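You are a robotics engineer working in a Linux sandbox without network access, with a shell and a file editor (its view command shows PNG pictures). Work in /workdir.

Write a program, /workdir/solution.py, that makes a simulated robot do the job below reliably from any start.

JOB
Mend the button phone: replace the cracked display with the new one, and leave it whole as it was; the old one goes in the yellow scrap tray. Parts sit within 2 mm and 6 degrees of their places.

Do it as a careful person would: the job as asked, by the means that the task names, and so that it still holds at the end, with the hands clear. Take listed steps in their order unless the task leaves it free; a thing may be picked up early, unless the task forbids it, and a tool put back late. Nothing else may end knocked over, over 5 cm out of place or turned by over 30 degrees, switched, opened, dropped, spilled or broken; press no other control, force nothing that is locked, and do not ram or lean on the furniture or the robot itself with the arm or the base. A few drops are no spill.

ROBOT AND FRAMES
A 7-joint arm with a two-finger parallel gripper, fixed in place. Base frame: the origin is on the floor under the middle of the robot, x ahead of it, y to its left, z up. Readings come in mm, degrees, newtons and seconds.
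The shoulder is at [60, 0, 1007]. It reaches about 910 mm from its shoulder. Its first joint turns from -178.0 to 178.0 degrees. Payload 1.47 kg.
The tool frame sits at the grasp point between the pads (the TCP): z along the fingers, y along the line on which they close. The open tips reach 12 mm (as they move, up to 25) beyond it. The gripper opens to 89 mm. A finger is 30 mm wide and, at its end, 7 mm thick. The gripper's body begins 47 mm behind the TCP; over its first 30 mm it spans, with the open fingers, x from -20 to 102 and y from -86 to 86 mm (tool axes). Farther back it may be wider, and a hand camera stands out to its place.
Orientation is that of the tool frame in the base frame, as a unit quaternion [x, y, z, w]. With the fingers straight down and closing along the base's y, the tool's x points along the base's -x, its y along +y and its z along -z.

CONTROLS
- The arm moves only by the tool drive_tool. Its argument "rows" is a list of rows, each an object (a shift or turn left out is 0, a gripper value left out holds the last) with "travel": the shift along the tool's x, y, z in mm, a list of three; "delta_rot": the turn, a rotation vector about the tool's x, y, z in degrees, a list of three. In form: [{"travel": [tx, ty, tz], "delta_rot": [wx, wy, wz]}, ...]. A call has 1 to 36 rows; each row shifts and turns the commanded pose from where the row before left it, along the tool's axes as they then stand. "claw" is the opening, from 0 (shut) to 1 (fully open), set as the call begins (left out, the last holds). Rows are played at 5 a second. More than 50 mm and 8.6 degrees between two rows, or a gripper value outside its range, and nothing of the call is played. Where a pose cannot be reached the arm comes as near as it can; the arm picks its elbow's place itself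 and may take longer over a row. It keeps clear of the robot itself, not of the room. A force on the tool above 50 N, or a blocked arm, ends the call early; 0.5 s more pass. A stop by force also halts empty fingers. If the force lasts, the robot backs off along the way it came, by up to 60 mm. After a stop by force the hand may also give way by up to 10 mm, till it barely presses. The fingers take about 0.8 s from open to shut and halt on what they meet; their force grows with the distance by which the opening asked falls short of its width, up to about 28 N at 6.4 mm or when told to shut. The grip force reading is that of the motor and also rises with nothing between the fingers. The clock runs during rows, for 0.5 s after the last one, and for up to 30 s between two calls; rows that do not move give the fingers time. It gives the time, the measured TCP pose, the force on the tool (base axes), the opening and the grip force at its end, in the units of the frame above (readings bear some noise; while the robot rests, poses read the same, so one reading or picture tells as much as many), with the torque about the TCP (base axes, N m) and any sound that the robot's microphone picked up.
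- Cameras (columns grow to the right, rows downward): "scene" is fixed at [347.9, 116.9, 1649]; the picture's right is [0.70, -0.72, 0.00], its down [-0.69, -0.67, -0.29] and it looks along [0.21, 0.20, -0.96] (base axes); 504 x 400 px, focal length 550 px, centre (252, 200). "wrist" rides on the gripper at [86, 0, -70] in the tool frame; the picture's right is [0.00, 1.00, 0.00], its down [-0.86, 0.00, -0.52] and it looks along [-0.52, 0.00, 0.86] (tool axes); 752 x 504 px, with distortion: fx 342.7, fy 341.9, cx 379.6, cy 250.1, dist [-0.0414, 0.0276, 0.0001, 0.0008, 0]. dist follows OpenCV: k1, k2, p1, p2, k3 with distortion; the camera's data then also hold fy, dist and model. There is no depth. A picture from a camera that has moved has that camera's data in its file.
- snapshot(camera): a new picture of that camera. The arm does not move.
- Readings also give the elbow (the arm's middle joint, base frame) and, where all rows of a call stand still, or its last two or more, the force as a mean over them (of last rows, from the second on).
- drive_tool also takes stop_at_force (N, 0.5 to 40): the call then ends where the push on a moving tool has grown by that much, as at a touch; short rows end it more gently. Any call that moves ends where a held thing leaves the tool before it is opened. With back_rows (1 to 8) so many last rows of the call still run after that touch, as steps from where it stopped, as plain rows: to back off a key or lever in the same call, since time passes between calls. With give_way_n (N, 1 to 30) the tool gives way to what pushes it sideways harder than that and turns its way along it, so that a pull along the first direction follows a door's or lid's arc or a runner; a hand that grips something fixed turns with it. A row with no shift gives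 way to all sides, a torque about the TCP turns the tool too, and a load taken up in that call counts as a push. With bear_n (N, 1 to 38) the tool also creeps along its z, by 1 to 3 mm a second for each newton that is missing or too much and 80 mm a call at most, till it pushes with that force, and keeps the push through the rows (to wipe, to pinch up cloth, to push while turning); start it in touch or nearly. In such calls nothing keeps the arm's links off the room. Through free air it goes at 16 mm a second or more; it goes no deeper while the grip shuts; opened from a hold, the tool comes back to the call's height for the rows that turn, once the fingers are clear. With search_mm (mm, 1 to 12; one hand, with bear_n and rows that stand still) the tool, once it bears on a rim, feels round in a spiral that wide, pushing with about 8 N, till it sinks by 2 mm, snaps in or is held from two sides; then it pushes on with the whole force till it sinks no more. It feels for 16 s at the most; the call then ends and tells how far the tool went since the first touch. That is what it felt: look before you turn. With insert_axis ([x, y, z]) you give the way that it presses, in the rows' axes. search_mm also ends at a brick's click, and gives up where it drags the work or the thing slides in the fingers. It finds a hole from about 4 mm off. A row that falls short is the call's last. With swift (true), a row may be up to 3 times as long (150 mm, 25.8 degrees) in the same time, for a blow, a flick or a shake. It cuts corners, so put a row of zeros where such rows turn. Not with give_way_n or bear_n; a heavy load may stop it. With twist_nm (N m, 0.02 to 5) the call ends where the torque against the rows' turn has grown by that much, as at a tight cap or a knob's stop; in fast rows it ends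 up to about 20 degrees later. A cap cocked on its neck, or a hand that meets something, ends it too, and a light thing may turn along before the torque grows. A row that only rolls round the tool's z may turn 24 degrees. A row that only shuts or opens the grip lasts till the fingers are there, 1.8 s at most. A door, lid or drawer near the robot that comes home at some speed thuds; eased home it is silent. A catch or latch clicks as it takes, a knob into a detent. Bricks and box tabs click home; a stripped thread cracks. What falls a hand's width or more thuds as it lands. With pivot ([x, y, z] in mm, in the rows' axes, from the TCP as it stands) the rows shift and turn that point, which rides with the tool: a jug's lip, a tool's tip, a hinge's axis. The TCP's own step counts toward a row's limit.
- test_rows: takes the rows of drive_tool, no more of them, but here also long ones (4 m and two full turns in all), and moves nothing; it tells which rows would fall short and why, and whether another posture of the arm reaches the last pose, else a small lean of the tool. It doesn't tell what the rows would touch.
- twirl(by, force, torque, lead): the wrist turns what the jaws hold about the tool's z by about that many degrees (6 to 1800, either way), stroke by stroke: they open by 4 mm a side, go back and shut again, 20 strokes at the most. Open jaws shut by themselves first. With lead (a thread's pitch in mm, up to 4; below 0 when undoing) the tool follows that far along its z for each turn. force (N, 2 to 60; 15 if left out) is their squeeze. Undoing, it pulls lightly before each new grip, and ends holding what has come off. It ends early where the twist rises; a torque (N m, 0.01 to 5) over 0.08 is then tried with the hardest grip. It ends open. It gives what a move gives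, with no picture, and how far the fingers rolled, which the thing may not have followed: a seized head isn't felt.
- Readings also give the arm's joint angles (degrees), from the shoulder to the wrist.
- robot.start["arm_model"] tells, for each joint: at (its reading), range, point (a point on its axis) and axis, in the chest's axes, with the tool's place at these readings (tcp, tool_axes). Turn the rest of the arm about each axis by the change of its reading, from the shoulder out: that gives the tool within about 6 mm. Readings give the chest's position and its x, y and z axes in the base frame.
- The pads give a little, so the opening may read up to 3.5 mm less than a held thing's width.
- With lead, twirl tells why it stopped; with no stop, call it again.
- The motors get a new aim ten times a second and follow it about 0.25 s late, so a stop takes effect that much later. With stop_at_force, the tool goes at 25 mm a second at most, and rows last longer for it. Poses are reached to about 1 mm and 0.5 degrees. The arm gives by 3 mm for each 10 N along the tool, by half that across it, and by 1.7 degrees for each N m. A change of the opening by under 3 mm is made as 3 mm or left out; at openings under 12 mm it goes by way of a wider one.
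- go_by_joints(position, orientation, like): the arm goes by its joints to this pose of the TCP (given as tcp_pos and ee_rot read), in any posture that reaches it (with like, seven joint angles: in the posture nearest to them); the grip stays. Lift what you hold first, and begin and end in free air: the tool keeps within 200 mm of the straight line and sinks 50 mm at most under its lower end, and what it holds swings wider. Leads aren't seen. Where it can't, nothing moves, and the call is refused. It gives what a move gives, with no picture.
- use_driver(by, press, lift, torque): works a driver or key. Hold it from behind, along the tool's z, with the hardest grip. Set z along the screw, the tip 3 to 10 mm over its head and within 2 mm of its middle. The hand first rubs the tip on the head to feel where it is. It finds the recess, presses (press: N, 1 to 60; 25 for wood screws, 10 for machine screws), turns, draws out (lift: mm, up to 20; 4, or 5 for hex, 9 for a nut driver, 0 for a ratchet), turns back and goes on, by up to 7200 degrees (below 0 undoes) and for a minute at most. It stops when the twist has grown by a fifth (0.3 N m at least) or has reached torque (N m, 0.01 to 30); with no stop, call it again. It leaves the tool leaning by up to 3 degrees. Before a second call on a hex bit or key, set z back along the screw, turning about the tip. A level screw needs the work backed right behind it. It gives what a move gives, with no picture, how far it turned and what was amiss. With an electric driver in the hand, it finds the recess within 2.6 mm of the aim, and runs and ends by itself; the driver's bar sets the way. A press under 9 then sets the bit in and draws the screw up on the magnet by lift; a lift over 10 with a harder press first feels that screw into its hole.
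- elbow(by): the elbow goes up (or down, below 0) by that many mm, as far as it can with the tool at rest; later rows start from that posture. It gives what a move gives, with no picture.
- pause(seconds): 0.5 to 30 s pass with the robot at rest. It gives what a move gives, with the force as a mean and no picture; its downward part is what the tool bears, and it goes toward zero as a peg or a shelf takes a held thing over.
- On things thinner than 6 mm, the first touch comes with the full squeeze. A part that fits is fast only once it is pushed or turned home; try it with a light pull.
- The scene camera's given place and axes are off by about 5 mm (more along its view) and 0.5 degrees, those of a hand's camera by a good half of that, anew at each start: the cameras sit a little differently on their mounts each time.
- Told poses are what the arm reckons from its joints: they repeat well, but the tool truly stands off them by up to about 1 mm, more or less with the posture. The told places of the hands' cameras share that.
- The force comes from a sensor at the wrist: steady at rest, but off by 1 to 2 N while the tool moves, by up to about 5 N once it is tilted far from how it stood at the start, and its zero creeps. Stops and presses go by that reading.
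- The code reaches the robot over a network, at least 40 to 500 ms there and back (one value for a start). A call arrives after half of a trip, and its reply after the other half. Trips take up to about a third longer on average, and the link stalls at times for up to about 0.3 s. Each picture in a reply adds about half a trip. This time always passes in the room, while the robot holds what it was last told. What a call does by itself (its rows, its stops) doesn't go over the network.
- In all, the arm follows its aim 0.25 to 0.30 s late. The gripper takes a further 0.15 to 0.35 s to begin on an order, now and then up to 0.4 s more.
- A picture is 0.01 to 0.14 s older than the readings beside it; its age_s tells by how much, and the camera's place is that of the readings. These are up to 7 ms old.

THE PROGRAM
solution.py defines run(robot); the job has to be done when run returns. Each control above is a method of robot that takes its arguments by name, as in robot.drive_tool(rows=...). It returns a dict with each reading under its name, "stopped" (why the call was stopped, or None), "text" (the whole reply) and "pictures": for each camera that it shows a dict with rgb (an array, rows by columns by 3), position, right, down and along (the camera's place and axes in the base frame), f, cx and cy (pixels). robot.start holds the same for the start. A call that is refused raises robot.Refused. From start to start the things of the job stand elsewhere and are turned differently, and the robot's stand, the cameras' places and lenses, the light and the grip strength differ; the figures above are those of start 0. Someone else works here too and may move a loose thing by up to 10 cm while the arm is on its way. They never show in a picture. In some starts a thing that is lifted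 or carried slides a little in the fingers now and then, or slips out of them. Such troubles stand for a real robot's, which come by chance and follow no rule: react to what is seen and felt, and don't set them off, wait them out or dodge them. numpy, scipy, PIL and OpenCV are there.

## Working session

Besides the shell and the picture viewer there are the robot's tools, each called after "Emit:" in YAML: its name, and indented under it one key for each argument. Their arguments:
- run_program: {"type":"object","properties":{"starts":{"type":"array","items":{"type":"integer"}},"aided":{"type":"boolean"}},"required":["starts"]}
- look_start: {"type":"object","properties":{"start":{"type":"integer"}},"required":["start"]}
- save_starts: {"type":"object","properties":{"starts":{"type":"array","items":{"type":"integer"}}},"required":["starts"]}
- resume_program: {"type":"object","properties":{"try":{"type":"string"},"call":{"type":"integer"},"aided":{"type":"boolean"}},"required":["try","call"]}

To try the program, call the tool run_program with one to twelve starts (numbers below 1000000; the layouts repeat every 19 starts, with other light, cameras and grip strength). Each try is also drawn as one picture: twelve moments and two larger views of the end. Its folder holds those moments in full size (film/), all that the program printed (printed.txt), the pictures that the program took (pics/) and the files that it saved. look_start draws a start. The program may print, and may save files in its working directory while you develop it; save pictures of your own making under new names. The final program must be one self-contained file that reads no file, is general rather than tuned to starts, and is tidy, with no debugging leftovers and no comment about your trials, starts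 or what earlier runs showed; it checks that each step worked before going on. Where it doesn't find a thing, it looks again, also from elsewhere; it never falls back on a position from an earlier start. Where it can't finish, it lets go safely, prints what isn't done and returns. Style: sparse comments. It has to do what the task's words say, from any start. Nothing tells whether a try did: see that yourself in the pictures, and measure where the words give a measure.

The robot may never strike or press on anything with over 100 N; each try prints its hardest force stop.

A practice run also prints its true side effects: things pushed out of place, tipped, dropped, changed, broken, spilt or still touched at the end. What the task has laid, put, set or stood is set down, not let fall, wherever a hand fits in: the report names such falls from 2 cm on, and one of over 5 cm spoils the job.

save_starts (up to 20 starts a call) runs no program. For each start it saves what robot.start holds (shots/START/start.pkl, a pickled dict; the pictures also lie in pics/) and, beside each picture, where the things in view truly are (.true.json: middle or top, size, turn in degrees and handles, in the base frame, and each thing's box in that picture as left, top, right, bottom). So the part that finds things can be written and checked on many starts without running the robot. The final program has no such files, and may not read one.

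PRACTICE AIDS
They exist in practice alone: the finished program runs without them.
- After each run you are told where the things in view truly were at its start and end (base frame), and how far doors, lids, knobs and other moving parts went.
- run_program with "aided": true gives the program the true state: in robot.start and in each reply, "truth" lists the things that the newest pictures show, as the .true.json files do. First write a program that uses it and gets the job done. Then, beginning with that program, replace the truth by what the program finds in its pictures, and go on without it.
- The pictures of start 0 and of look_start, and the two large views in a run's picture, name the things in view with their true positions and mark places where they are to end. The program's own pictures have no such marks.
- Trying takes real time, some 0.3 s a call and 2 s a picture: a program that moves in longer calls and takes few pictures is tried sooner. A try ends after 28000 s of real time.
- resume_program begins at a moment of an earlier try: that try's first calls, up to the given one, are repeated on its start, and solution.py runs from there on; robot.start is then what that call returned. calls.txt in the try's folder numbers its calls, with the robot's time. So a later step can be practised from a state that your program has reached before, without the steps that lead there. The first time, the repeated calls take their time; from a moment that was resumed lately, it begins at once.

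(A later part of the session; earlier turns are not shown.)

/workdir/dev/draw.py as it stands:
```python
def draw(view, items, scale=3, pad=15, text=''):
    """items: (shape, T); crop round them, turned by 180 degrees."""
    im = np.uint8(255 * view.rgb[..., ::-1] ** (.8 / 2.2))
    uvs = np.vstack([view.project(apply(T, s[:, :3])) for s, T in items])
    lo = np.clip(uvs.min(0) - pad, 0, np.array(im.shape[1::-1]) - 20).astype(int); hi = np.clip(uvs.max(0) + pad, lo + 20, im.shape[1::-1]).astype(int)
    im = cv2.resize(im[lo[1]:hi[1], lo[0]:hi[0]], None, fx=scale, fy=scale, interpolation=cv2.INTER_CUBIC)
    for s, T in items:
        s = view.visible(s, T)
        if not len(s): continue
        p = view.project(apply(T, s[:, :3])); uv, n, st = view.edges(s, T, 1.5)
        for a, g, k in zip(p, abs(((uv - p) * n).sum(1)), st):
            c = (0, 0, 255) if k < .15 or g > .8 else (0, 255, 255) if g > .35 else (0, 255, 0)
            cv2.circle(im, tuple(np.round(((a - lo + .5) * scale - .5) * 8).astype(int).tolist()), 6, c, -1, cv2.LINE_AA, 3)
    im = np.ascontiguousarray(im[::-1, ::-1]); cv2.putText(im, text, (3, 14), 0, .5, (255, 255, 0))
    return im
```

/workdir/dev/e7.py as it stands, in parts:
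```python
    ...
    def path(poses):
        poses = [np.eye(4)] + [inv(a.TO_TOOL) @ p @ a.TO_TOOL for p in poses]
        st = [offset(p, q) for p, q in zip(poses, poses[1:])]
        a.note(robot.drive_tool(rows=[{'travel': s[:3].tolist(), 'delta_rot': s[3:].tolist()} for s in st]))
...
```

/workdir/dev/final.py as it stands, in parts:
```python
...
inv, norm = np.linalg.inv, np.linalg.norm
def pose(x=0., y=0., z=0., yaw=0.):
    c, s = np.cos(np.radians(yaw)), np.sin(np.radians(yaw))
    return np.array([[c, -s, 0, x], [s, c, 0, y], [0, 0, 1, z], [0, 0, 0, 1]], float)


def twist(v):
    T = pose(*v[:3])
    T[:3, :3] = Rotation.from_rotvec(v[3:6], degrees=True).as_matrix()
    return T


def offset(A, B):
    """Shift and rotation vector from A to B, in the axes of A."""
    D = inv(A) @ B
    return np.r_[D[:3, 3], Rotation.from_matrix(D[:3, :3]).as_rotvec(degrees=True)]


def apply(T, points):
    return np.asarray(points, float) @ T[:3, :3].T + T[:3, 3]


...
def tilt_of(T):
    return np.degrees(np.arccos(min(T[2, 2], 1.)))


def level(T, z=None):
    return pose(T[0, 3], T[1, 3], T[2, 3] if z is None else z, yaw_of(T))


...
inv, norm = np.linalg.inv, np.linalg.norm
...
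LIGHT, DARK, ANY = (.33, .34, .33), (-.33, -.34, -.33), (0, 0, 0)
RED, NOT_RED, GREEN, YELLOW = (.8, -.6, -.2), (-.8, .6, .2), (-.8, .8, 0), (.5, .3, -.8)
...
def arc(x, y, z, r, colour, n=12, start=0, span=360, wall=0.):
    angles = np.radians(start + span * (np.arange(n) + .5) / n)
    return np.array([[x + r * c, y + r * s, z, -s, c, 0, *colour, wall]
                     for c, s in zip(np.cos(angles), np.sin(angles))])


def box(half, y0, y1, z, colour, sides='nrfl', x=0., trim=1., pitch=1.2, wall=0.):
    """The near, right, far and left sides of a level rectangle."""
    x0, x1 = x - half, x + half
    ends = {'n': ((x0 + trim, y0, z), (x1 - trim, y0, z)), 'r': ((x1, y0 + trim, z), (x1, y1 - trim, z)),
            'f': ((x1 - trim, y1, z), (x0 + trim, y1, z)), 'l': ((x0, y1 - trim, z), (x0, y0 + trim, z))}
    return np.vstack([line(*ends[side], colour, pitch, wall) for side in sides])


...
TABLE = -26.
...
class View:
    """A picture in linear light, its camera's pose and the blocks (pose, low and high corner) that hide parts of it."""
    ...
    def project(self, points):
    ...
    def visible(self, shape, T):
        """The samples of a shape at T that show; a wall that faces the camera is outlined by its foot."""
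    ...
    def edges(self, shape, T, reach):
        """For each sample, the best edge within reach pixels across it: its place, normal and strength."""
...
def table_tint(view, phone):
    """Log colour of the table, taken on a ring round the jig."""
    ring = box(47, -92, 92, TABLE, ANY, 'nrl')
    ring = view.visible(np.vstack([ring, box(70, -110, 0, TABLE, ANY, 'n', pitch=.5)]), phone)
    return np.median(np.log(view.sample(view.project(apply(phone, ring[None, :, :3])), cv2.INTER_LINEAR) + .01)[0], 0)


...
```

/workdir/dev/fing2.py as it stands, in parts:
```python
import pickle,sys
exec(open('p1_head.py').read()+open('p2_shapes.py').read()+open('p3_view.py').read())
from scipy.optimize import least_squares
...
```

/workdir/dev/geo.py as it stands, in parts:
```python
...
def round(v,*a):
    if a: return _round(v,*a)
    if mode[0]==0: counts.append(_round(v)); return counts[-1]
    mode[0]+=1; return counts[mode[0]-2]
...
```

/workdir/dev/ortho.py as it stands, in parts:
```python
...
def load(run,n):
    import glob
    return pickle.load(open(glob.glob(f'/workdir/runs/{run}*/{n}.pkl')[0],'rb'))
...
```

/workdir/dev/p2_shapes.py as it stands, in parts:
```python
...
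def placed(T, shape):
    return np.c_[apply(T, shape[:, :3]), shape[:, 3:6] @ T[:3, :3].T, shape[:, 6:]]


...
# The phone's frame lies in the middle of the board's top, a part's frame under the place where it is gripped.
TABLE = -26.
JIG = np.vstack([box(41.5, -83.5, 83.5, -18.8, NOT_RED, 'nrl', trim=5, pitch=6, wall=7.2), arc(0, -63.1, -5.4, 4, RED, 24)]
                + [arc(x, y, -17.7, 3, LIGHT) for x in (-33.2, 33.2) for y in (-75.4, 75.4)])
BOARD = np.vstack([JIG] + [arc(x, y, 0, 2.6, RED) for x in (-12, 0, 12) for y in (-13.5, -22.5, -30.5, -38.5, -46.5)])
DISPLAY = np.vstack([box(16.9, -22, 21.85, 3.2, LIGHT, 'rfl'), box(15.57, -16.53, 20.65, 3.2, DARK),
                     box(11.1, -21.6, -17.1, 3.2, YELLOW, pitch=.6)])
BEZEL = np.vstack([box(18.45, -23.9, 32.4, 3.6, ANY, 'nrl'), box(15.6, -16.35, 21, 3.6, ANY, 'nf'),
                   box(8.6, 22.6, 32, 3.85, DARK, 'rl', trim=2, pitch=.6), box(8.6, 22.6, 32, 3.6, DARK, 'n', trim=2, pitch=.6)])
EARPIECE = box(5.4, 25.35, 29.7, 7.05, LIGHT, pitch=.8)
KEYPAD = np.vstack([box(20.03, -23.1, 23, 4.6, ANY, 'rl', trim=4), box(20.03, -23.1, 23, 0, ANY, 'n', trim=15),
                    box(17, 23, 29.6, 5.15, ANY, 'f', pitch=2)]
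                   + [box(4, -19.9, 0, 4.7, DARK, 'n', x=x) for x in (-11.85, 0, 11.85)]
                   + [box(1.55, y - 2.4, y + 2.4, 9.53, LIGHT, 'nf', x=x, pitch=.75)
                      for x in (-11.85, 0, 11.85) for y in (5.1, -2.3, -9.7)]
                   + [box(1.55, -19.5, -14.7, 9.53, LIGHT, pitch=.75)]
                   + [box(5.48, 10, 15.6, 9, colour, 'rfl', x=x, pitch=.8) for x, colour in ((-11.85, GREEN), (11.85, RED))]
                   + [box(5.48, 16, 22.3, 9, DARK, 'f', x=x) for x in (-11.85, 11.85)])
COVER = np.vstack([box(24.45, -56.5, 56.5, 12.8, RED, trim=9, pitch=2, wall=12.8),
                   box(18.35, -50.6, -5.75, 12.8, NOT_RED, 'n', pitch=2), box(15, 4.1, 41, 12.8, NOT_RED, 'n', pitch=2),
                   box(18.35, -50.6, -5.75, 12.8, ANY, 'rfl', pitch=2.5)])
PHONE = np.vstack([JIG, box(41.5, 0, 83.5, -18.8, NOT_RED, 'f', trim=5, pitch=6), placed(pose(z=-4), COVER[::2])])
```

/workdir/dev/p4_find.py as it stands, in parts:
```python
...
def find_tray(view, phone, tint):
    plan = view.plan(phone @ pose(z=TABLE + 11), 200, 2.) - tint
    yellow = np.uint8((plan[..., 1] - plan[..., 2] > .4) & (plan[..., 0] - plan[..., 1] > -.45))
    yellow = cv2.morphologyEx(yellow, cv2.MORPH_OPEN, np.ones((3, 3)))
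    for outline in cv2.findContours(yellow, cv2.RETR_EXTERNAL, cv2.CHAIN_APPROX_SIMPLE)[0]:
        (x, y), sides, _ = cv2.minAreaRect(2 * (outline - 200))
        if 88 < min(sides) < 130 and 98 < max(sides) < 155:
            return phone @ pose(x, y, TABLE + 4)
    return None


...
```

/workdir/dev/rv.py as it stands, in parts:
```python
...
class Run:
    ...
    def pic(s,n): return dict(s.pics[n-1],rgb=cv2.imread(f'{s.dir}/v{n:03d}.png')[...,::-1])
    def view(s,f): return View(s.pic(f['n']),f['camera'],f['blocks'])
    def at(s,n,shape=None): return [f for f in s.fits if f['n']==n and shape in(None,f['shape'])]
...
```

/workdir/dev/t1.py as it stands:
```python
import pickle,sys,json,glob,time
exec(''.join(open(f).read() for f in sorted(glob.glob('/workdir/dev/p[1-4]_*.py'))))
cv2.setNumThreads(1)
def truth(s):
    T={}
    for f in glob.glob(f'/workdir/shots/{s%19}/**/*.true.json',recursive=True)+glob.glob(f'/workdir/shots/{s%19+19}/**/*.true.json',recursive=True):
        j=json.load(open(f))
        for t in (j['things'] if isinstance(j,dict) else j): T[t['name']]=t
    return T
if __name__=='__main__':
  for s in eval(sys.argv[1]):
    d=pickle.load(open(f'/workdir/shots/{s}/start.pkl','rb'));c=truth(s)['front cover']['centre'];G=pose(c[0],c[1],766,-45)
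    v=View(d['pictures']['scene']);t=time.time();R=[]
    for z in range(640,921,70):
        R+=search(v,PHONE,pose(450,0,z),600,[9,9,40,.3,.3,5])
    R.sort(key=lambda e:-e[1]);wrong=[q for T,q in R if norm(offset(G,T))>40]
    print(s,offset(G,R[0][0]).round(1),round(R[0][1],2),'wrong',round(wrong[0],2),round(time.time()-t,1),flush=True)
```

```bash
cd /workdir; L=runs/015_start1/log.txt; n=$(grep -n "STEP put_in front" $L | head -1| cut -d: -f1); head -$n $L | grep -E "pick |trim|align |MISFIT|STEP|set_down|pick/watch" | sed -e 's/ J \[.*\]//' -e 's/lay_aside\///; s/put_in\///; s/scrap\///' -e 's/\(v[0-9]* [a-z/_]* [A-Z]* [0-9.]*\) \[[^]]*\]/\1/' | cut -c1-110
```

```text
== STEP lay_aside front cover
24 39s pick [-0.5 0.2 52.6 0.2 -0.2 -0.1] F [0.1 0.1 -0.4] w 58.7 0.0
25 40s pick [-0.5 0.2 52.6 0.2 -0.2 -0.1] F [0.1 0.2 -0.4] w 58.7 0.0
26 43s pick [-0.6 0.5 26.4 0.2 -0.2 -0.1] F [0.2 0.0 -0.2] w 58.7 0.0
   v10 pick COVER 0.90 hand [0.23 -0.60 -30.94 -0.03 -0.01 0.04] 
28 45s pick/trim [-0.9 0.6 26.6 0.2 -0.2 -0.1] F [0.0 0.1 -0.6] w 58.7 0.1
29 46s pick/trim [-1.0 0.6 26.4 0.2 -0.2 -0.1] F [0.2 0.0 -0.3] w 58.7 0.1
30 48s pick/trim [-0.8 0.6 26.2 0.2 -0.2 -0.1] F [0.0 0.3 -0.4] w 58.7 0.0
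31 49s pick/trim [-0.7 0.6 26.1 0.2 -0.2 -0.1] F [0.2 0.0 -0.3] w 58.7 0.0
32 51s pick [-0.4 0.4 20.7 0.2 -0.2 -0.1] F [0.2 0.0 -0.3] w 58.7 0.0
   v11 pick COVER 0.93 hand [0.35 -0.61 -25.04 -0.13 0.21 0.03] 
      MISFIT [-0.05 0.23 0.15 0.01 0.01 -0.05]
34 53s pick [-0.2 0.9 21.6 0.1 -0.2 -0.1] F [0.9 -0.6 0.2] w 49.0 23.1
35 56s pick [-0.8 0.4 27.8 0.1 -0.2 -0.1] F [0.0 0.2 -0.7] w 49.0 23.7 heard: pop
   v12 pick/watch COVER 0.80 hand [-0.04 -0.68 -25.34 -0.08 0.21 0.03] 
40 72s set_down [-100.5 -128.7 -0.5 0.1 -0.2 -0.1] F [-0.1 0.2 -0.2] w 49.0 23.6 TOUCH
== STEP lay_aside keypad
51 92s pick [0.3 -28.4 52.2 0.2 0.2 0.0] F [-0.1 -0.1 -0.4] w 50.0 0.1
52 93s pick [0.3 -28.4 52.2 0.2 0.2 0.0] F [-0.3 -0.1 -0.3] w 50.0 0.2
53 96s pick [-0.5 -28.1 29.8 0.2 0.2 0.0] F [-0.2 0.1 -0.2] w 50.0 0.0
   v16 pick KEYPAD 0.87 hand [0.06 -0.80 -29.87 -0.17 -0.12 0.05] 
55 97s pick [-0.3 -27.9 24.8 0.2 0.2 0.0] F [-0.1 -0.1 -0.2] w 50.0 0.1
   v17 pick KEYPAD 0.85 hand [0.06 -0.79 -24.80 -0.20 -0.28 0.09] 
      MISFIT [-0.14 0.37 -0.09 -0.07 -0.12 0.06]
57 99s pick [-0.1 -27.9 24.8 0.1 0.2 0.5] F [-0.1 0.0 -0.1] w 40.0 9.6
58 102s pick [-0.3 -27.7 30.8 0.1 0.2 0.5] F [-0.2 -0.1 -0.8] w 40.0 10.1
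   v18 pick/watch KEYPAD 0.87 hand [-0.01 -0.63 -25.04 0.05 -0.39 -0.06] 
63 115s set_down [0.2 -131.4 -1.3 0.2 0.3 -0.0] F [0.0 0.5 -0.1] w 40.0 9.9 TOUCH
== STEP lay_aside bezel
74 135s pick [0.5 21.1 51.8 -0.0 -0.2 -0.1] F [-0.3 0.2 -0.3] w 47.5 0.0
75 136s pick [-0.6 21.1 51.5 -0.0 -0.2 -0.1] F [-0.3 0.1 -0.2] w 47.5 0.1
76 139s pick [0.1 21.3 29.4 -0.0 -0.2 -0.1] F [0.0 0.0 -0.5] w 47.5 0.1
   v22 pick BEZEL 0.96 hand [-0.05 -0.16 -29.69 0.27 0.12 0.03] 
78 141s pick [-0.1 21.3 24.1 -0.0 -0.2 -0.1] F [0.1 0.1 -0.4] w 47.5 0.1
79 142s pick/trim [-0.1 21.3 24.0 -0.0 -0.2 -0.1] F [0.2 0.2 -0.6] w 47.5 0.0
80 143s pick/trim [-0.0 21.2 23.9 -0.0 -0.2 -0.1] F [0.2 0.0 -0.5] w 47.5 0.0
81 145s pick/trim [0.1 21.3 24.0 -0.0 -0.2 -0.1] F [0.0 0.0 -0.3] w 47.5 0.0
82 146s pick/trim [-0.0 21.1 24.0 -0.0 -0.2 -0.1] F [0.1 0.2 -0.4] w 47.5 0.1
   v23 pick BEZEL 0.90 hand [-0.17 -0.14 -24.44 0.77 0.34 0.05] 
      MISFIT [-0.02 -0.17 0.03 0.80 0.21 0.00]
84 148s pick [0.0 20.5 24.5 0.0 -0.1 -0.0] F [0.2 0.3 -0.4] w 36.7 11.2
85 152s pick [0.3 20.5 30.3 0.0 -0.1 -0.0] F [-0.1 0.3 -0.3] w 36.7 11.4
   v24 pick/watch BEZEL 0.84 hand [-0.02 0.18 -24.93 1.16 0.07 0.01] 
90 166s set_down [70.2 -132.0 -1.3 0.0 -0.1 -0.0] F [0.0 0.3 -0.5] w 36.7 11.1 TOUCH
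== STEP scrap cracked display
102 187s pick [-0.0 20.0 51.6 -0.1 0.1 0.3] F [0.3 -0.1 -0.5] w 43.6 0.1
103 188s pick [-0.0 20.0 51.6 -0.1 0.1 0.3] F [0.2 -0.2 -0.4] w 43.6 0.0
104 191s pick [-0.5 20.7 29.8 -0.1 0.1 0.3] F [-0.1 0.1 -0.6] w 43.6 0.1
   v29 pick DISPLAY 0.99 hand [0.44 0.17 -29.83 0.41 -0.10 -0.30] 
106 193s pick/trim [-1.0 20.8 30.0 -0.1 0.1 0.3] F [0.1 0.0 -0.6] w 43.6 0.0
107 194s pick/trim [-0.8 20.7 29.9 -0.1 0.1 0.3] F [-0.3 -0.2 -0.5] w 43.6 0.1
108 196s pick/trim [-0.4 20.7 29.6 -0.1 0.1 0.3] F [0.0 0.2 -0.7] w 43.6 0.0
109 197s pick/trim [-0.5 20.7 29.5 -0.1 0.1 0.3] F [-0.2 -0.2 -0.3] w 43.6 0.1
110 199s pick [-0.5 20.7 24.8 -0.1 0.1 0.3] F [-0.2 -0.3 -0.2] w 43.6 0.1
   v30 pick DISPLAY 0.98 hand [0.58 0.18 -25.00 0.31 -0.21 -0.34] 
      MISFIT [-0.01 0.29 -0.24 0.23 -0.15 -0.02]
112 201s pick [-0.4 20.7 25.1 -0.1 0.1 0.2] F [0.0 -0.3 0.0] w 33.8 11.1
113 204s pick [-0.6 20.4 30.5 -0.1 0.1 0.3] F [-0.2 -0.3 -0.8] w 33.8 10.8
   v31 pick/watch DISPLAY 0.94 hand [0.00 0.39 -25.24 0.39 0.05 -0.00] 
== STEP scrap cracked display
130 237s pick [-161.1 3.3 52.4 0.1 0.1 15.2] F [-0.3 0.0 -0.2] w 43.9 0.1
131 239s pick [-161.1 3.3 52.4 0.1 0.1 15.2] F [-0.2 0.0 -0.3] w 43.9 0.0
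132 243s pick [-161.2 3.6 8.0 0.1 0.1 15.2] F [-0.3 0.1 -0.8] w 43.9 0.1
   v36 pick DISPLAY 0.99 hand [0.02 -0.17 -29.98 0.16 -0.18 0.04] 
134 245s pick [-161.2 4.0 3.0 0.1 0.1 15.2] F [0.2 0.0 -0.5] w 43.9 0.0
   v37 pick DISPLAY 0.99 hand [0.04 -0.37 -25.08 0.25 -0.22 0.03] 
136 247s pick [-161.2 4.0 3.1 0.1 0.1 15.2] F [0.1 -0.2 -0.3] w 33.8 9.6
137 250s pick [-161.6 3.5 9.2 0.1 0.1 15.2] F [-0.1 0.0 -0.6] w 33.8 9.7
   v38 pick/watch DISPLAY 0.93 hand [-0.00 -0.23 -25.31 0.24 -0.13 -0.10] 
139 253s set_down [-161.4 3.9 3.4 0.1 0.1 15.2] F [0.3 -0.3 -0.3] w 33.8 9.9 TOUCH
== STEP put_in new display
150 274s pick [157.6 16.0 51.5 -0.1 0.1 5.6] F [-0.2 -0.3 -0.2] w 43.6 0.0
151 276s pick [157.6 16.1 51.6 0.1 0.1 6.1] F [-0.1 -0.3 -0.6] w 43.6 0.1
152 280s pick [157.6 15.9 14.8 -0.0 0.2 6.1] F [0.0 0.3 -0.4] w 43.6 0.1
   v41 pick DISPLAY 0.92 hand [-0.11 0.46 -29.95 0.39 0.01 -0.04] 
154 281s pick [157.8 16.2 9.9 -0.0 0.2 6.1] F [0.1 0.2 -0.5] w 43.6 0.1
   v42 pick DISPLAY 0.95 hand [-0.24 0.35 -24.96 0.32 -0.22 -0.07] 
156 283s pick [157.8 16.2 9.9 -0.0 0.2 6.1] F [0.3 0.2 -0.5] w 33.8 10.2
157 287s pick [157.7 15.9 16.2 -0.0 0.2 6.1] F [0.5 -0.4 -0.8] w 33.8 10.0
   v43 pick/watch DISPLAY 0.85 hand [0.08 0.58 -24.79 0.47 -2.24 0.12] 
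      MISFIT [0.14 0.01 11.42 0.20 -2.17 -0.19]
162 300s set_down [0.3 20.2 25.1 0.1 -0.1 -0.3] F [0.2 -0.3 0.2] w 33.8 9.7 TOUCH
      MISFIT [0.09 -0.03 0.53 0.21 -2.17 -0.19]
== STEP put_in bezel
169 310s pick [70.6 -131.8 51.3 0.1 0.1 0.2] F [-0.2 0.0 -0.5] w 47.5 0.1
170 311s pick [70.6 -131.8 51.3 0.1 0.1 0.2] F [-0.5 0.0 -0.6] w 47.5 0.0
171 316s pick [70.0 -132.1 3.0 0.1 0.1 0.2] F [-0.3 0.0 -0.1] w 47.5 0.0
   v47 pick BEZEL 0.93 hand [0.23 -0.10 -29.74 0.32 -0.19 -0.24] 
173 317s pick [70.2 -132.1 -1.1 0.1 0.1 0.2] F [-0.2 0.0 -0.5] w 47.5 0.0
174 319s pick/trim [70.2 -131.8 -2.0 0.1 0.1 0.2] F [-0.3 0.0 -0.4] w 47.5 0.1
   v48 pick BEZEL 0.95 hand [0.11 -0.27 -24.55 0.26 0.07 -0.23] 
176 321s pick [70.4 -131.9 -1.8 0.1 0.1 0.2] F [-0.6 0.2 -0.5] w 36.7 10.6
177 324s pick [70.8 -131.9 4.3 0.1 0.1 0.1] F [-0.2 0.2 -0.7] w 36.7 10.2
   v49 pick/watch BEZEL 0.91 hand [-0.01 0.14 -25.14 0.67 -0.21 -0.22] 
      MISFIT [0.09 0.11 11.51 -0.19 -0.13 0.04]
182 338s set_down [-0.2 20.2 24.4 0.0 0.1 0.1] F [0.1 -0.1 0.5] w 36.7 11.6 TOUCH
      MISFIT [-0.09 0.12 -0.64 -0.08 -0.19 0.08]
== STEP put_in keypad
189 349s pick [0.7 -132.4 51.5 0.1 0.1 0.1] F [0.0 -0.2 -0.3] w 50.4 0.0
190 350s pick [0.7 -132.4 51.5 0.1 0.1 0.1] F [0.1 -0.1 -0.4] w 50.4 0.1
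191 354s pick [0.9 -132.6 4.1 0.1 0.1 0.1] F [-0.2 0.1 -0.6] w 50.4 0.1
   v53 pick KEYPAD 0.87 hand [-0.31 0.25 -30.38 0.03 -0.15 -0.26] 
193 356s pick/trim [0.8 -132.6 4.2 0.1 0.1 0.1] F [0.1 0.1 -0.5] w 50.4 0.0
194 357s pick/trim [0.7 -132.4 4.2 0.1 0.1 0.1] F [0.1 0.2 -0.6] w 50.4 0.0
195 359s pick [0.5 -132.6 -1.5 0.1 0.1 0.2] F [-0.1 0.1 -0.8] w 50.4 0.2
   v54 pick KEYPAD 0.92 hand [-0.07 0.11 -24.74 0.12 -0.09 -0.24] 
197 361s pick [0.5 -132.7 -1.6 0.1 0.1 0.0] F [-0.1 0.1 -0.4] w 40.0 11.5
198 364s pick [0.8 -132.2 4.9 0.1 0.1 0.0] F [-0.2 0.4 -0.8] w 40.0 11.3
   v55 pick/watch KEYPAD 0.88 hand [0.00 0.32 -24.79 0.19 -0.06 -0.15] 
      MISFIT [0.39 0.74 10.14 0.27 0.15 -0.14]
203 374s align [0.6 -28.8 35.2 0.0 0.1 -0.0] F [-0.1 0.3 -0.8] w 40.0 10.6
      MISFIT [0.56 -0.23 10.62 0.14 0.25 -0.02]
205 376s align [0.6 -28.8 35.1 0.0 0.1 -0.0] F [0.1 0.0 -0.2] w 40.0 10.7
      MISFIT [0.69 -0.01 10.47 0.23 0.24 -0.06]
207 377s align [0.3 -29.1 36.1 0.0 0.1 -0.1] F [0.2 -0.5 -0.7] w 40.0 11.0
      MISFIT [0.28 0.09 11.46 0.24 0.20 -0.04]
209 380s set_down [0.2 -28.7 24.6 0.0 0.1 -0.0] F [0.1 -0.3 0.1] w 40.0 10.8 TOUCH
      MISFIT [0.21 0.25 -0.28 0.21 0.21 -0.03]
== STEP put_in front cover
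```

```bash
cd /workdir/dev && python3 - <<'E'
import pickle,glob,numpy as np
np.set_printoptions(precision=2,suppress=True,linewidth=200)
for f,ks in (('013','HI'),('012',None)):
    O=pickle.load(open(f'/workdir/runs/{f}_start0/motion.pkl','rb'))
    for i,o in enumerate(O):
        if (ks and o[0] in ks) or (ks is None and i%12<5): print(o[0],np.array(o[1]),(o[3][:6]-o[2][:6]))
E
grep -n "kind ==" /workdir/runs/012_start0/solution.py
```

```text
H [ 0.08  0.9  -0.57  0.    0.    0.  ] [ 0.24  1.01 -0.6  -0.01 -0.02  0.  ]
H [ 0.72 -0.33 -0.02  0.    0.    0.  ] [ 0.36 -0.56 -0.02  0.    0.01  0.03]
H [ 0.43 -0.08  0.19  0.    0.    0.  ] [ 0.62 -0.2  -0.15 -0.01 -0.02  0.02]
H [-0.97  0.51  0.2   0.    0.    0.  ] [-0.82  0.83  0.23 -0.01  0.   -0.02]
H [-0.32  0.38 -0.23  0.    0.    0.  ] [-0.56 -0.34  0.32  0.01  0.01  0.  ]
H [-0.01 -0.59 -0.13  0.    0.    0.  ] [ 0.38  0.07 -0.39  0.01 -0.   -0.02]
H [-0.49 -0.4   0.5   0.    0.    0.  ] [-0.71 -0.46  0.47  0.    0.    0.04]
H [-0.22  0.05  0.77  0.    0.    0.  ] [ 0.22  0.03  0.47 -0.02  0.   -0.01]
H [ 0.82  0.42 -0.02  0.    0.    0.  ] [ 0.21  0.1  -0.   -0.   -0.    0.  ]
H [-0.31 -0.5   0.66  0.    0.    0.  ] [ 0.38 -0.48  0.89  0.01 -0.01 -0.  ]
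H [-0.01 -0.47 -0.07  0.    0.    0.  ] [-0.66 -0.63 -0.29  0.01  0.   -0.02]
H [0.54 0.45 0.46 0.   0.   0.  ] [ 0.46  0.49  0.96 -0.01  0.01  0.01]
I [-0.73  0.22 -0.47  0.    0.   -0.35] [-0.75  0.55 -0.65  0.01 -0.02 -0.22]
I [ 0.38  0.62 -0.12  0.    0.   -0.19] [ 0.61  0.49 -0.12 -0.03 -0.   -0.27]
I [ 0.57 -0.01 -0.22  0.    0.    0.2 ] [ 0.82  0.61 -0.13 -0.07  0.   -0.04]
I [-0.69  0.37  0.1   0.    0.    0.23] [-0.59 -0.1   0.07  0.05 -0.05  0.34]
I [-0.51  0.37 -0.7   0.    0.   -0.33] [-0.74  0.51 -0.73  0.   -0.02 -0.26]
I [ 0.7   0.36  0.54  0.    0.   -0.02] [ 0.62 -0.07  0.88 -0.03 -0.02  0.2 ]
I [-0.35 -0.99 -0.    0.    0.    0.18] [-0.57 -0.64 -0.39  0.05 -0.03 -0.01]
I [ 0.66 -0.43 -0.62  0.    0.    0.11] [ 0.62  0.04 -0.35 -0.05 -0.01 -0.  ]
I [ 0.49  0.66 -0.65  0.    0.   -0.01] [ 0.71  0.74 -1.12  0.02  0.17  0.13]
I [ 0.49 -0.36  0.28  0.    0.   -0.38] [ 1.18 -0.78  0.64 -0.06  0.03 -0.44]
I [-0.1   0.59  0.53  0.    0.    0.31] [-0.89  0.87  0.58 -0.02 -0.01  0.5 ]
I [ 0.06 -0.66  0.32  0.    0.   -0.23] [ 0.67 -0.38  0.05  0.05 -0.02 -0.46]
A [ 0.08  0.9  -1.3 ] [ 0.04  0.95 -0.9   0.   -0.02 -0.  ]
A [-0.52  0.7   1.3 ] [ 0.    0.99  0.88 -0.02  0.    0.01]
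A [-0.25 -0.34 -1.3 ] [ 0.01 -0.96 -0.94  0.01  0.   -0.01]
A [ 0.58 -0.16  1.3 ] [-0.    0.03  0.97  0.02 -0.   -0.01]
A [ 0.13 -0.78 -1.3 ] [ 0.01 -0.85 -0.98  0.01  0.01  0.01]
A [0.79 0.32 1.3 ] [0.99 0.07 1.08 0.02 0.01 0.01]
A [-0.08 -0.41 -1.3 ] [-0.03 -0.06 -1.05  0.   -0.01 -0.  ]
A [-0.69  0.71  1.3 ] [-1.    0.07  1.01 -0.02 -0.01  0.01]
A [ 0.08 -0.67 -1.3 ] [ 0.01 -0.04 -0.98 -0.01  0.   -0.01]
B [ 0.25  0.39 -3.3 ] [-0.03  0.1  -3.24  0.02  0.    0.02]
B [-0.71  0.45 -3.3 ] [-0.92  0.33 -4.14 -0.02  0.03  0.  ]
B [0.34 0.33 3.3 ] [ 0.19  1.18  4.14  0.01 -0.03 -0.  ]
B [-0.49  0.12 -3.3 ] [ 0.05 -0.05 -3.76  0.01  0.02 -0.01]
B [-0.5  -1.02  3.3 ] [-1.34 -1.25  3.28 -0.02 -0.01  0.02]
B [0.83 0.48 3.3 ] [ 1.17  0.96  3.25  0.01 -0.01 -0.01]
C [0. 0. 3.] [0.05 0.01 3.14 0.02 0.   0.  ]
C [ 0.  0. -3.] [ 0.01  0.03 -3.09 -0.02  0.01 -0.  ]
C [ 0.  0. -3.] [ 0.05 -0.01 -2.87 -0.01 -0.   -0.01]
C [0. 0. 3.] [ 0.01  0.16  2.25  0.02 -0.02  0.  ]
C [0. 0. 3.] [-0.03 -0.06  2.91  0.01  0.02 -0.  ]
D [-0.62  0.09  0.  ] [ 0.   -0.23  1.1   0.01  0.01 -0.  ]
D [-0.18  0.28  0.  ] [-0.08 -0.18 -0.21 -0.    0.   -0.  ]
D [ 0.27 -0.17  0.  ] [-0.11 -0.21 -0.08  0.    0.   -0.01]
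D [0.63 0.19 0.  ] [ 0.92  0.8   0.27 -0.01 -0.01 -0.03]
D [ 0.35 -0.43  0.  ] [ 0.11 -0.53 -0.81  0.01  0.   -0.01]
D [0.04 0.76 0.  ] [-0.07  0.77  0.15  0.03  0.01  0.01]
D [ 0.28 -0.16  0.  ] [-0.09 -0.16 -0.03 -0.02 -0.   -0.01]
D [-0.15 -0.12  0.  ] [-0.09 -0.16  0.08 -0.   -0.01  0.  ]
D [-0.67 -0.35  0.  ] [-0.1  -0.15 -0.02  0.    0.   -0.  ]
E [-0.37 -0.14  0.  ] [-0.88 -0.11  0.04  0.03 -0.    0.01]
E [0.06 0.55 0.  ] [-0.18  1.16 -0.03 -0.04 -0.    0.01]
E [-0.24  0.3   0.  ] [ 0.08  0.31  0.49  0.02 -0.   -0.01]
E [ 0.11 -0.76  0.  ] [ 0.02 -0.94 -0.8   0.01  0.    0.01]
E [ 0.81 -0.17  0.  ] [ 0.84 -0.51  0.48  0.01 -0.01  0.01]
E [-0.43  0.65  0.  ] [-0.85  0.84 -0.03 -0.    0.01 -0.  ]
F [-0.46  0.51 12.  ] [-0.32  0.39 12.13  0.03  0.02  0.01]
F [  0.5   -0.57 -12.  ] [ -0.14  -0.2  -12.46  -0.04   0.02  -0.01]
F [ 0.34 -0.5  12.  ] [ 0.76 -0.44 12.8   0.07 -0.04  0.  ]
F [ -0.23  -0.21 -12.  ] [ -0.16  -0.75 -12.84  -0.03   0.03  -0.01]
F [-0.78 -0.08 12.  ] [-1.32  0.31 12.5   0.04 -0.03  0.01]
G [0.  0.  1.3] [-0.07  0.05  1.1  -0.03 -0.   -0.02]
G [ 0.   0.  -1.3] [-0.02 -0.03 -0.96  0.03  0.03  0.01]
G [0.  0.  1.3] [ 0.    0.04  0.99 -0.02 -0.02 -0.01]
G [ 0.   0.  -1.3] [-0.04 -0.02 -0.96 -0.01  0.    0.02]
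G [0.  0.  1.3] [-0.03  0.04  0.98  0.02 -0.01 -0.01]
G [0.  0.  1.3] [-0.02  0.04  1.06  0.02  0.01 -0.01]
G [ 0.   0.  -1.3] [ 0.05 -0.04 -1.01 -0.01 -0.01  0.  ]
G [0.  0.  1.3] [-0.03  0.07  1.01  0.    0.01 -0.  ]
G [ 0.   0.  -1.3] [ 0.01 -0.04 -0.98 -0.   -0.01  0.01]
735:            if kind == 'A': d = d + 1.3 * z; rows([d] + Z * 3)
736:            if kind == 'B': d = d + 3.3 * z; rows([d / 3] * 3, stop_at_force=4)
737:            if kind == 'C': d = d * 0 + 3 * z; rows([d / 6] * 6, stop_at_force=4)
738:            if kind == 'D': rows([[0, 0, 2.5], d - [0, 0, 2.5]] + Z * 2)
739:            if kind == 'E': rows([[1.5, 1.5, 1.5], d - [1.5, 1.5, 1.5]] + Z * 2)
740:            if kind == 'F': d = d + 12 * z; rows([d / 4] * 4, stop_at_force=4)
741:            if kind == 'G': d = d * 0 + 1.3 * z; rows([d] + Z * 3)
```

```bash
cd /workdir/dev && python3 rv.py 015_start1 2 2 42:240,80,520,300 43:240,80,520,300 32:all 67:JIG
```

```text
(no output)
```

View /workdir/pics/a.png

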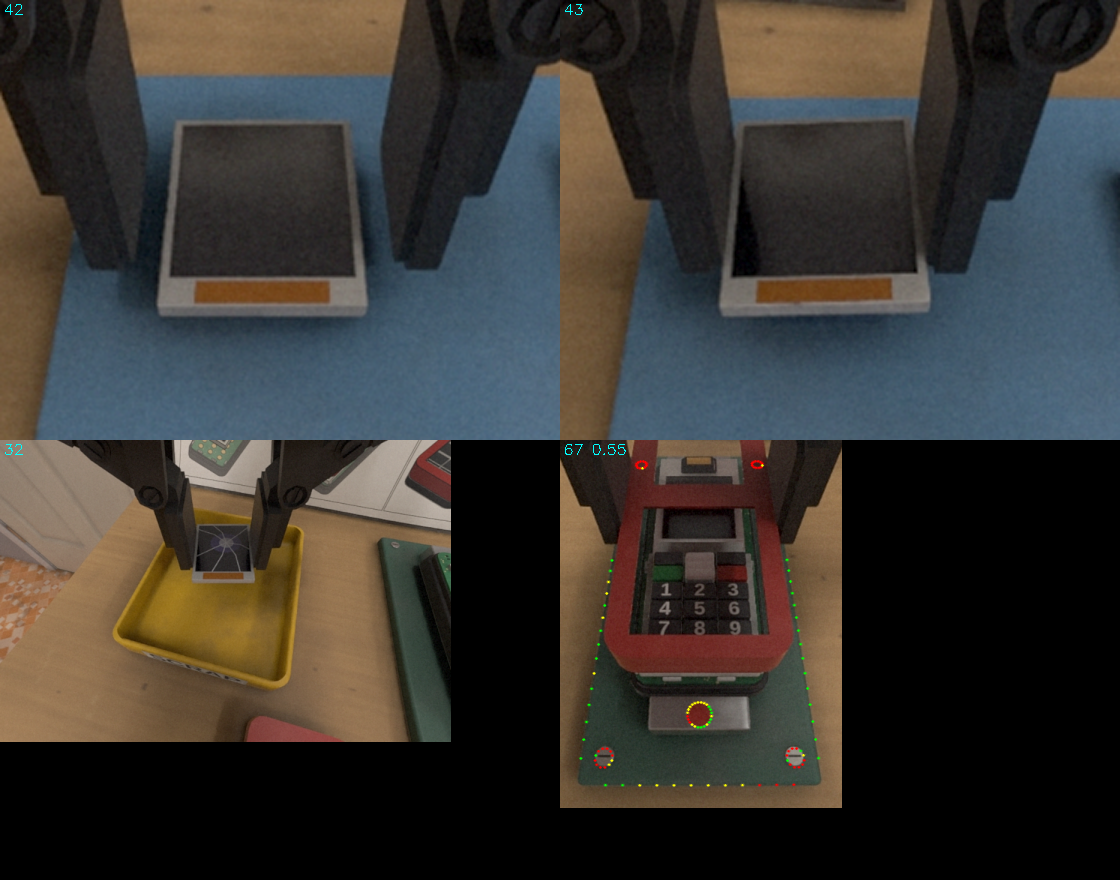

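```bash
cd /workdir/dev && cat > geo2.py <<'E'
"""geo2.py run ... : bundle fit of model sizes from logged runs"""
from rv import *
P0=dict(pr=2.6,pc=12,p0=-13.5,p1=-22.5,pp=8,sx=33.2,sy=75.4,sz=-17.7,sr=3,doty=-63.1,dotz=-5.4,dotr=4,px=41.5,py=83.5,pz=-18.8,pn=83.5,
 dw=16.9,df=21.85,dz=3.2,sw=15.57,sn=-16.53,sf=20.65,ow=11.1,on=-21.6,of=-17.1,oz=3.2,dn=-22,
 bw=18.45,bn=-23.9,bz=3.6,wn=-16.35,wf=21,kw=8.6,kn=22.6,kz=3.85,gw=5.4,gn=25.35,gf=29.7,gz=7.05,
 yw=20.03,yn=-23.1,yz=4.6,ey=-19.9,ez=4.7,tz=9.53,gy0=5.1,gp=7.4,gc=11.85,gh=2.4,ghw=1.55,cw=5.48,cf=15.6,cz=9,tf=22.3,lf=29.6,lz=5.15,
 vw=24.45,vn=-56.5,vf=56.5,vz=12.8,hw=18.35,hn=-50.6,hf=-5.75,un=4.1,table=-26)
def shapes(p):
    globals().update(p);S={}
    S['PADS']=np.vstack([arc(x*pc,y,0,pr,RED) for x in(-1,0,1) for y in(p0,p1,p1-pp,p1-2*pp,p1-3*pp)])
    S['JIG']=np.vstack([box(px,-py,py,pz,NOT_RED,'rl',trim=5,pitch=6),box(px,-pn,py,table,NOT_RED,'n',trim=5,pitch=6),arc(0,doty,dotz,dotr,RED,24)]+[arc(x*sx,y*sy,sz,sr,LIGHT) for x in(-1,1) for y in(-1,1)])
    S['DISPLAY']=np.vstack([box(dw,-22,df,dz,LIGHT,'rfl'),box(sw,sn,sf,dz,DARK),box(ow,on,of,oz,YELLOW,pitch=.6)])
    S['BEZEL']=np.vstack([box(bw,bn,32.4,bz,ANY,'nrl'),box(15.6,wn,wf,bz,ANY,'nf'),box(kw,kn,32,kz,DARK,'rl',trim=2,pitch=.6),box(kw,kn,32,bz,DARK,'n',trim=2,pitch=.6),box(gw,gn,gf,gz,LIGHT,pitch=.8)])
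    S['KEYPAD']=np.vstack([box(yw,yn,23,yz,ANY,'rl',trim=4),box(yw,yn,23,0,ANY,'n',trim=15),box(17,23,lf,lz,ANY,'f',pitch=2)]+[box(4,ey,0,ez,DARK,'n',x=x*gc) for x in(-1,0,1)]
      +[box(ghw,gy0-gp*r-gh,gy0-gp*r+gh,tz,LIGHT,'nf',x=x*gc,pitch=.75) for x in(-1,0,1) for r in range(3)]+[box(ghw,gy0-gp*3-gh,gy0-gp*3+gh,tz,LIGHT,pitch=.75)]
      +[box(cw,10,cf,cz,c,'rfl',x=x*gc,pitch=.8) for x,c in((-1,GREEN),(1,RED))]+[box(cw,16,tf,cz,DARK,'f',x=x*gc) for x in(-1,1)])
    S['COVER']=np.vstack([box(vw,vn,vf,vz,RED,'rfl',trim=9,pitch=2),box(vw,vn,vf,0,RED,'n',trim=9,pitch=2),box(hw,hn,hf,vz,NOT_RED,'n',pitch=2),box(15,un,41,vz,NOT_RED,'n',pitch=2),box(hw,hn,hf,vz,ANY,'rfl',pitch=2.5)])
    return S
_round=round;counts=[];mode=[0]
import t1
def rnd(v,*a):
    if mode[0]==0: counts.append(_round(v)); return counts[-1]
    mode[0]+=1; return counts[mode[0]-2]
t1.round=rnd;shapes(P0)
def build(x): mode[0]=1;return shapes(dict(zip(P0,x)))
x=list(P0.values());sig=[1.]*len(x);sig[-1]=.1;NP=len(x)
def new(s):
    i=len(x);x.extend([0.]*len(s));sig.extend(s);return np.arange(i,len(x))
items=[]
for name in sys.argv[1:]:
    r=Run(name);PH=level(next(f['T'] for f in r.fits if f['shape']=='BOARD'));iph=new([2,2,2,.1,.1,.3]);im=new([.3,.3,.3,.2,.2,.2]);grp=None;cams={};used=0
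    for f in r.fits:
        if 'watch' in f['who']: grp=None
        if 'watch' in f['who'] or 'search' in f['who'] or f['shape'] not in('COVER','KEYPAD','BEZEL','DISPLAY') or f['q']<.75 or tilt_of(f['T'])>1.2 or f['n'] in cams or used>=27: continue
        o=offset(PH,f['T']);inph=abs(o[0])<2 and abs(o[1])<35
        z={'COVER':-4}.get(f['shape'],0) if inph else -26 if o[2]<-25 else o[2]
        if abs(o[2]-z)>.8: continue
        if grp is None or grp[0]!=f['shape']: grp=(f['shape'],pose(o[0],o[1],z,o[5]),new([.5,.5,.5 if z==o[2] else .05,.03,.03,.5]))
        v=r.view(f);ic=cams[f['n']]=new([.13,.13,.13,.02,.02,.02]);used+=1
        items.append((v,f['camera'],f['shape'],grp[1],np.r_[iph,im,ic,grp[2]],v.blocks))
        if inph:
            z6=new([1e-3]*6);B=v.blocks+[(PH,(-25,-57,-11),(25,57,9 if f['shape']=='COVER' else 0))]
            items.append((v,f['camera'],'JIG',np.eye(4),np.r_[iph,im,ic,z6],B))
            if f['shape'] in('BEZEL','DISPLAY'): items.append((v,f['camera'],'PADS',np.eye(4),np.r_[iph,im,ic,z6],v.blocks))
        items[-1]+=(PH,)
        for k in(2,3):
            if len(items)>=k and len(items[-k])==6: items[-k]+=(PH,)
x=np.array(x,float);x0=x.copy();sig=np.array(sig)
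def setup(it,e):
    it[0].camera=it[1]@twist(e[6:12])@twist(e[12:18]);return it[6]@twist(e[:6])@it[3]@twist(e[18:])
for reach in(3,2.5,2,1.5,1.5,1.5):
    S=build(x[:NP]);dS=[build(x[:NP]+.01*d) for d in np.eye(NP)]
    H=np.diag(1/sig**2);g=-(x-x0)/sig**2;res={}
    for it in items:
        v,_,sh,_,idx,v.blocks,_=it;e=x[idx];T=setup(it,e);s=S[sh].copy();s=np.c_[s,np.arange(len(s))];k=v.visible(s,T)[:,-1].astype(int);s=S[sh][k]
        if not len(k): continue
        uv,n,st=v.edges(s,T,reach);gap=lambda s,T:((uv-v.project(apply(T,s[:,:3])))*n).sum(1);r0=gap(s,T)
        J=[(r0-gap(d[sh][k],T))/.01 for d in dS]+[(r0-gap(s,setup(it,e+.01*d)))/.01 for d in np.eye(24)]
        J=np.array(J).T;w=np.clip(st/.2-.4,0,1)/(1+(r0/(.25*reach))**2)/.4**2;ii=np.r_[np.arange(NP),idx]
        H[np.ix_(ii,ii)]+=J.T@(J*w[:,None]);g[ii]+=J.T@(w*r0);res.setdefault(sh,[]).extend(abs(r0[st>.15]))
    x+=np.linalg.solve(H,g);print({k:_round(float(np.median(v)),2) for k,v in res.items()})
sd=np.sqrt(np.diag(inv(H)))
print(' '.join(f'{k}={v:.2f}({v-a:+.2f}~{s:.2f})' for k,v,a,s in zip(P0,x,x0,sd)))
E
time python3 geo2.py 010_start0 015_start1
python3 - <<'E'
import sys;sys.path.insert(0,'/workdir/dev')
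from rv import *
r=Run('015_start1');f=r.at(7)[0];ph=level(f['T']);tint=table_tint(r.view(f),ph);v=r.view(r.at(32)[0])
plan=v.plan(ph@pose(z=TABLE+11),200,2.)-tint
yellow = np.uint8((plan[..., 1] - plan[..., 2] > .4) & (plan[..., 0] - plan[..., 1] > -.45))
yellow = cv2.morphologyEx(yellow, cv2.MORPH_OPEN, np.ones((3, 3)))
for o in cv2.findContours(yellow, cv2.RETR_EXTERNAL, cv2.CHAIN_APPROX_SIMPLE)[0]: print(cv2.minAreaRect(2*(o-200)))
E
```

```text
{'COVER': 0.4, 'JIG': 0.55, 'KEYPAD': 0.42, 'BEZEL': 0.3, 'PADS': 0.36, 'DISPLAY': 0.21}
{'COVER': 0.12, 'JIG': 0.21, 'KEYPAD': 0.15, 'BEZEL': 0.11, 'PADS': 0.09, 'DISPLAY': 0.09}
{'COVER': 0.12, 'JIG': 0.16, 'KEYPAD': 0.13, 'BEZEL': 0.1, 'PADS': 0.08, 'DISPLAY': 0.08}
{'COVER': 0.11, 'JIG': 0.15, 'KEYPAD': 0.13, 'BEZEL': 0.1, 'PADS': 0.08, 'DISPLAY': 0.08}
{'COVER': 0.11, 'JIG': 0.14, 'KEYPAD': 0.13, 'BEZEL': 0.1, 'PADS': 0.08, 'DISPLAY': 0.08}
{'COVER': 0.11, 'JIG': 0.13, 'KEYPAD': 0.13, 'BEZEL': 0.1, 'PADS': 0.08, 'DISPLAY': 0.08}
pr=2.56(-0.04~0.00) pc=11.95(-0.05~0.02) p0=-13.25(+0.25~0.06) p1=-22.20(+0.30~0.06) pp=7.96(-0.04~0.01) sx=33.08(-0.12~0.04) sy=75.12(-0.28~0.08) sz=-17.83(-0.13~0.12) sr=3.01(+0.01~0.01) doty=-62.97(+0.13~0.07) dotz=-6.39(-0.99~0.12) dotr=4.06(+0.06~0.01) px=41.81(+0.31~0.07) py=83.50(-0.00~1.00) pz=-19.94(-1.14~0.20) pn=83.96(+0.46~0.09) dw=16.89(-0.01~0.03) df=22.25(+0.40~0.21) dz=2.68(-0.52~0.14) sw=15.54(-0.03~0.02) sn=-16.07(+0.46~0.19) sf=20.98(+0.33~0.21) ow=11.07(-0.03~0.02) on=-21.33(+0.27~0.19) of=-16.96(+0.14~0.19) oz=2.87(-0.33~0.15) dn=-22.00(+0.00~1.00) bw=18.41(-0.04~0.03) bn=-23.49(+0.41~0.20) bz=3.37(-0.23~0.16) wn=-16.30(+0.05~0.20) wf=21.24(+0.24~0.23) kw=8.55(-0.05~0.06) kn=22.80(+0.20~0.23) kz=3.50(-0.35~0.64) gw=5.40(+0.00~0.02) gn=25.39(+0.04~0.24) gf=29.67(-0.03~0.24) gz=6.85(-0.20~0.17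) yw=20.06(+0.03~0.05) yn=-22.86(+0.24~0.20) yz=4.20(-0.40~0.25) ey=-20.15(-0.25~0.22) ez=5.47(+0.77~0.18) tz=9.20(-0.33~0.15) gy0=5.56(+0.46~0.22) gp=7.39(-0.01~0.02) gc=11.69(-0.16~0.02) gh=2.46(+0.06~0.01) ghw=1.52(-0.03~0.01) cw=5.45(-0.03~0.02) cf=15.67(+0.07~0.22) cz=9.03(+0.03~0.14) tf=22.21(-0.09~0.23) lf=30.07(+0.47~0.25) lz=4.81(-0.34~0.16) vw=24.46(+0.01~0.05) vn=-56.29(+0.21~0.29) vf=56.64(+0.14~0.35) vz=12.68(-0.12~0.19) hw=18.23(-0.12~0.04) hn=-50.24(+0.36~0.28) hf=-5.43(+0.32~0.30) un=4.61(+0.51~0.30) table=-25.79(+0.21~0.09)
((-119.0, 67.0), (10.0, 6.0), 90.0)
((-179.0, 63.0), (18.0, 50.0), 90.0)
((-110.0, 47.0), (30.0, 4.0), 90.0)
((-124.0, 35.0), (18.0, 12.0), 90.0)
((-110.0, 26.0), (4.0, 4.0), 90.0)
((-162.0, -26.0), (68.0, 108.0), 90.0)
((-199.0, -58.0), (4.0, 10.0), 90.0)
real	0m17.201s
user	0m24.814s
sys	0m0.484s
```

```bash
cd /workdir/dev && python3 - <<'E'
s=open('p2_shapes.py').read()
i=s.index("TABLE = -26.")
s=s[:i]+'''TABLE = -26.
JIG = np.vstack([box(41.8, -83.9, 83.9, -19.9, NOT_RED, 'nrl', trim=5, pitch=6, wall=5.9),
                 arc(0, -63, -6.4, 4.05, RED, 24),
                 *(arc(x, y, -17.85, 3, LIGHT) for x in (-33.1, 33.1) for y in (-75.1, 75.1))])
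BOARD = np.vstack([JIG, *(arc(x, y, 0, 2.55, RED) for x in (-11.95, 0, 11.95)
                          for y in (-13.25, -22.2, -30.15, -38.1, -46.1))])
DISPLAY = np.vstack([box(16.9, -22, 21.9, 3, LIGHT, 'rfl'), box(15.55, -16.4, 20.6, 3, DARK),
                     box(11.05, -21.65, -17.3, 3.2, YELLOW, pitch=.6)])
BEZEL = np.vstack([box(18.4, -23.75, 32.4, 3.6, ANY, 'nrl'), box(15.6, -16.55, 21, 3.6, ANY, 'nf'),
                   box(8.55, 22.55, 32, 3.65, DARK, 'nrl', trim=2, pitch=.6)])
EARPIECE = box(5.4, 25.15, 29.4, 7.1, LIGHT, pitch=.8)
KEYPAD = np.vstack([box(20.05, -23.15, 23, 4.5, ANY, 'rl', trim=4), box(20.05, -23.3, 23, 0, ANY, 'n', trim=15),
                    box(17, 23, 29.75, 5.1, ANY, 'f', pitch=2),
                    *(box(4, -20.45, 0, 5.75, DARK, 'n', x=x) for x in (-11.7, 0, 11.7)),
                    *(box(1.5, y - 2.45, y + 2.45, 9.5, LIGHT, 'nf', x=x, pitch=.75)
                      for x in (-11.7, 0, 11.7) for y in (5.25, -2.15, -9.5)),
                    box(1.52, -19.35, -14.45, 9.5, LIGHT, pitch=.75),
                    *(box(5.45, 10, 15.35, 9.3, colour, 'rfl', x=x, pitch=.8)
                      for x, colour in ((-11.7, GREEN), (11.7, RED))),
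                    *(box(5.45, 16, 21.9, 9.3, DARK, 'f', x=x) for x in (-11.7, 11.7))])
COVER = np.vstack([box(24.45, -56.45, 56.45, 12.8, RED, trim=9, pitch=2, wall=12.7),
                   box(18.25, -50.4, -5.6, 12.8, NOT_RED, 'n', pitch=2), box(15, 4.45, 41, 12.8, NOT_RED, 'n', pitch=2),
                   box(18.25, -50.4, -5.6, 12.8, ANY, 'rfl', pitch=2.5)])
PHONE = np.vstack([JIG, box(41.8, 0, 83.9, -19.9, NOT_RED, 'f', trim=5, pitch=6), placed(pose(z=-4), COVER[::2])])


'''
open('p2_shapes.py','w').write(s)
s=open('p4_find.py').read()
a=s.index("    yellow = np.uint8(");b=s.index("    for outline in")
s=s[:a]+'''    yellow = np.uint8((plan[..., 1] - plan[..., 2] > .4) & (abs(plan[..., 0] - plan[..., 1] + .1) < .35))
    yellow = cv2.morphologyEx(yellow, cv2.MORPH_OPEN, np.ones((5, 5)))
    yellow = cv2.morphologyEx(yellow, cv2.MORPH_CLOSE, np.ones((31, 31)))
'''+s[b:]
open('p4_find.py','w').write(s)
E
cat t2.py | head -30; cat > t4.py <<'E'
from rv import *
for run,ns in (('015_start1',(27,32,34,38)),('010_start0',(32,37))):
    r=Run(run);f=[f for f in r.fits if 'confirm' in f['who']][-1];ph=level(f['T']);tint=table_tint(r.view(f),ph)
    for n in ns:
        T=find_tray(View(r.pic(n)),ph,tint);print(n,None if T is None else offset(ph,T)[:2].round())
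out=[]
for s in range(39):
    d=pickle.load(open(f'/workdir/shots/{s}/start.pkl','rb'));t=truth(s);c=t['front cover']['centre'];G=pose(c[0],c[1],766,-45)
    v=View(d['pictures']['scene']);T=find_tray(v,G,table_tint(v,G))
    out.append(f"{s}:{None if T is None else (T[:2,3]-t['scrap tray']['centre'][:2]).round()}")
print(*out)
E
python3 t4.py
```

```text
from t1 import *
exec(open('draw.py').read())
from ortho import save
ims=[]
for s in range(0,12):
    d=pickle.load(open(f'/workdir/shots/{s}/start.pkl','rb'));c=truth(s)['front cover']['centre'];G=pose(c[0],c[1],766,-45)
    v=View(d['pictures']['scene']);R=search(v,PHONE,G,30,[9,9,40,.3,.3,5]);ims.append(draw(v,[(PHONE,R[0][0])],3,6,f'{s} {R[0][1]:.2f} {R[1][1]:.2f}'))
save('a',ims,6)
27 [-160.    3.]
32 [-161.    6.]
34 [-158.    3.]
38 [-167.    9.]
32 [-160.    4.]
37 NoneTraceback (most recent call last):
  File "/workdir/dev/t4.py", line 10, in <module>
    out.append(f"{s}:{None if T is None else (T[:2,3]-t['scrap tray']['centre'][:2]).round()}")
                                                      ~^^^^^^^^^^^^^^
KeyError: 'scrap tray'
```

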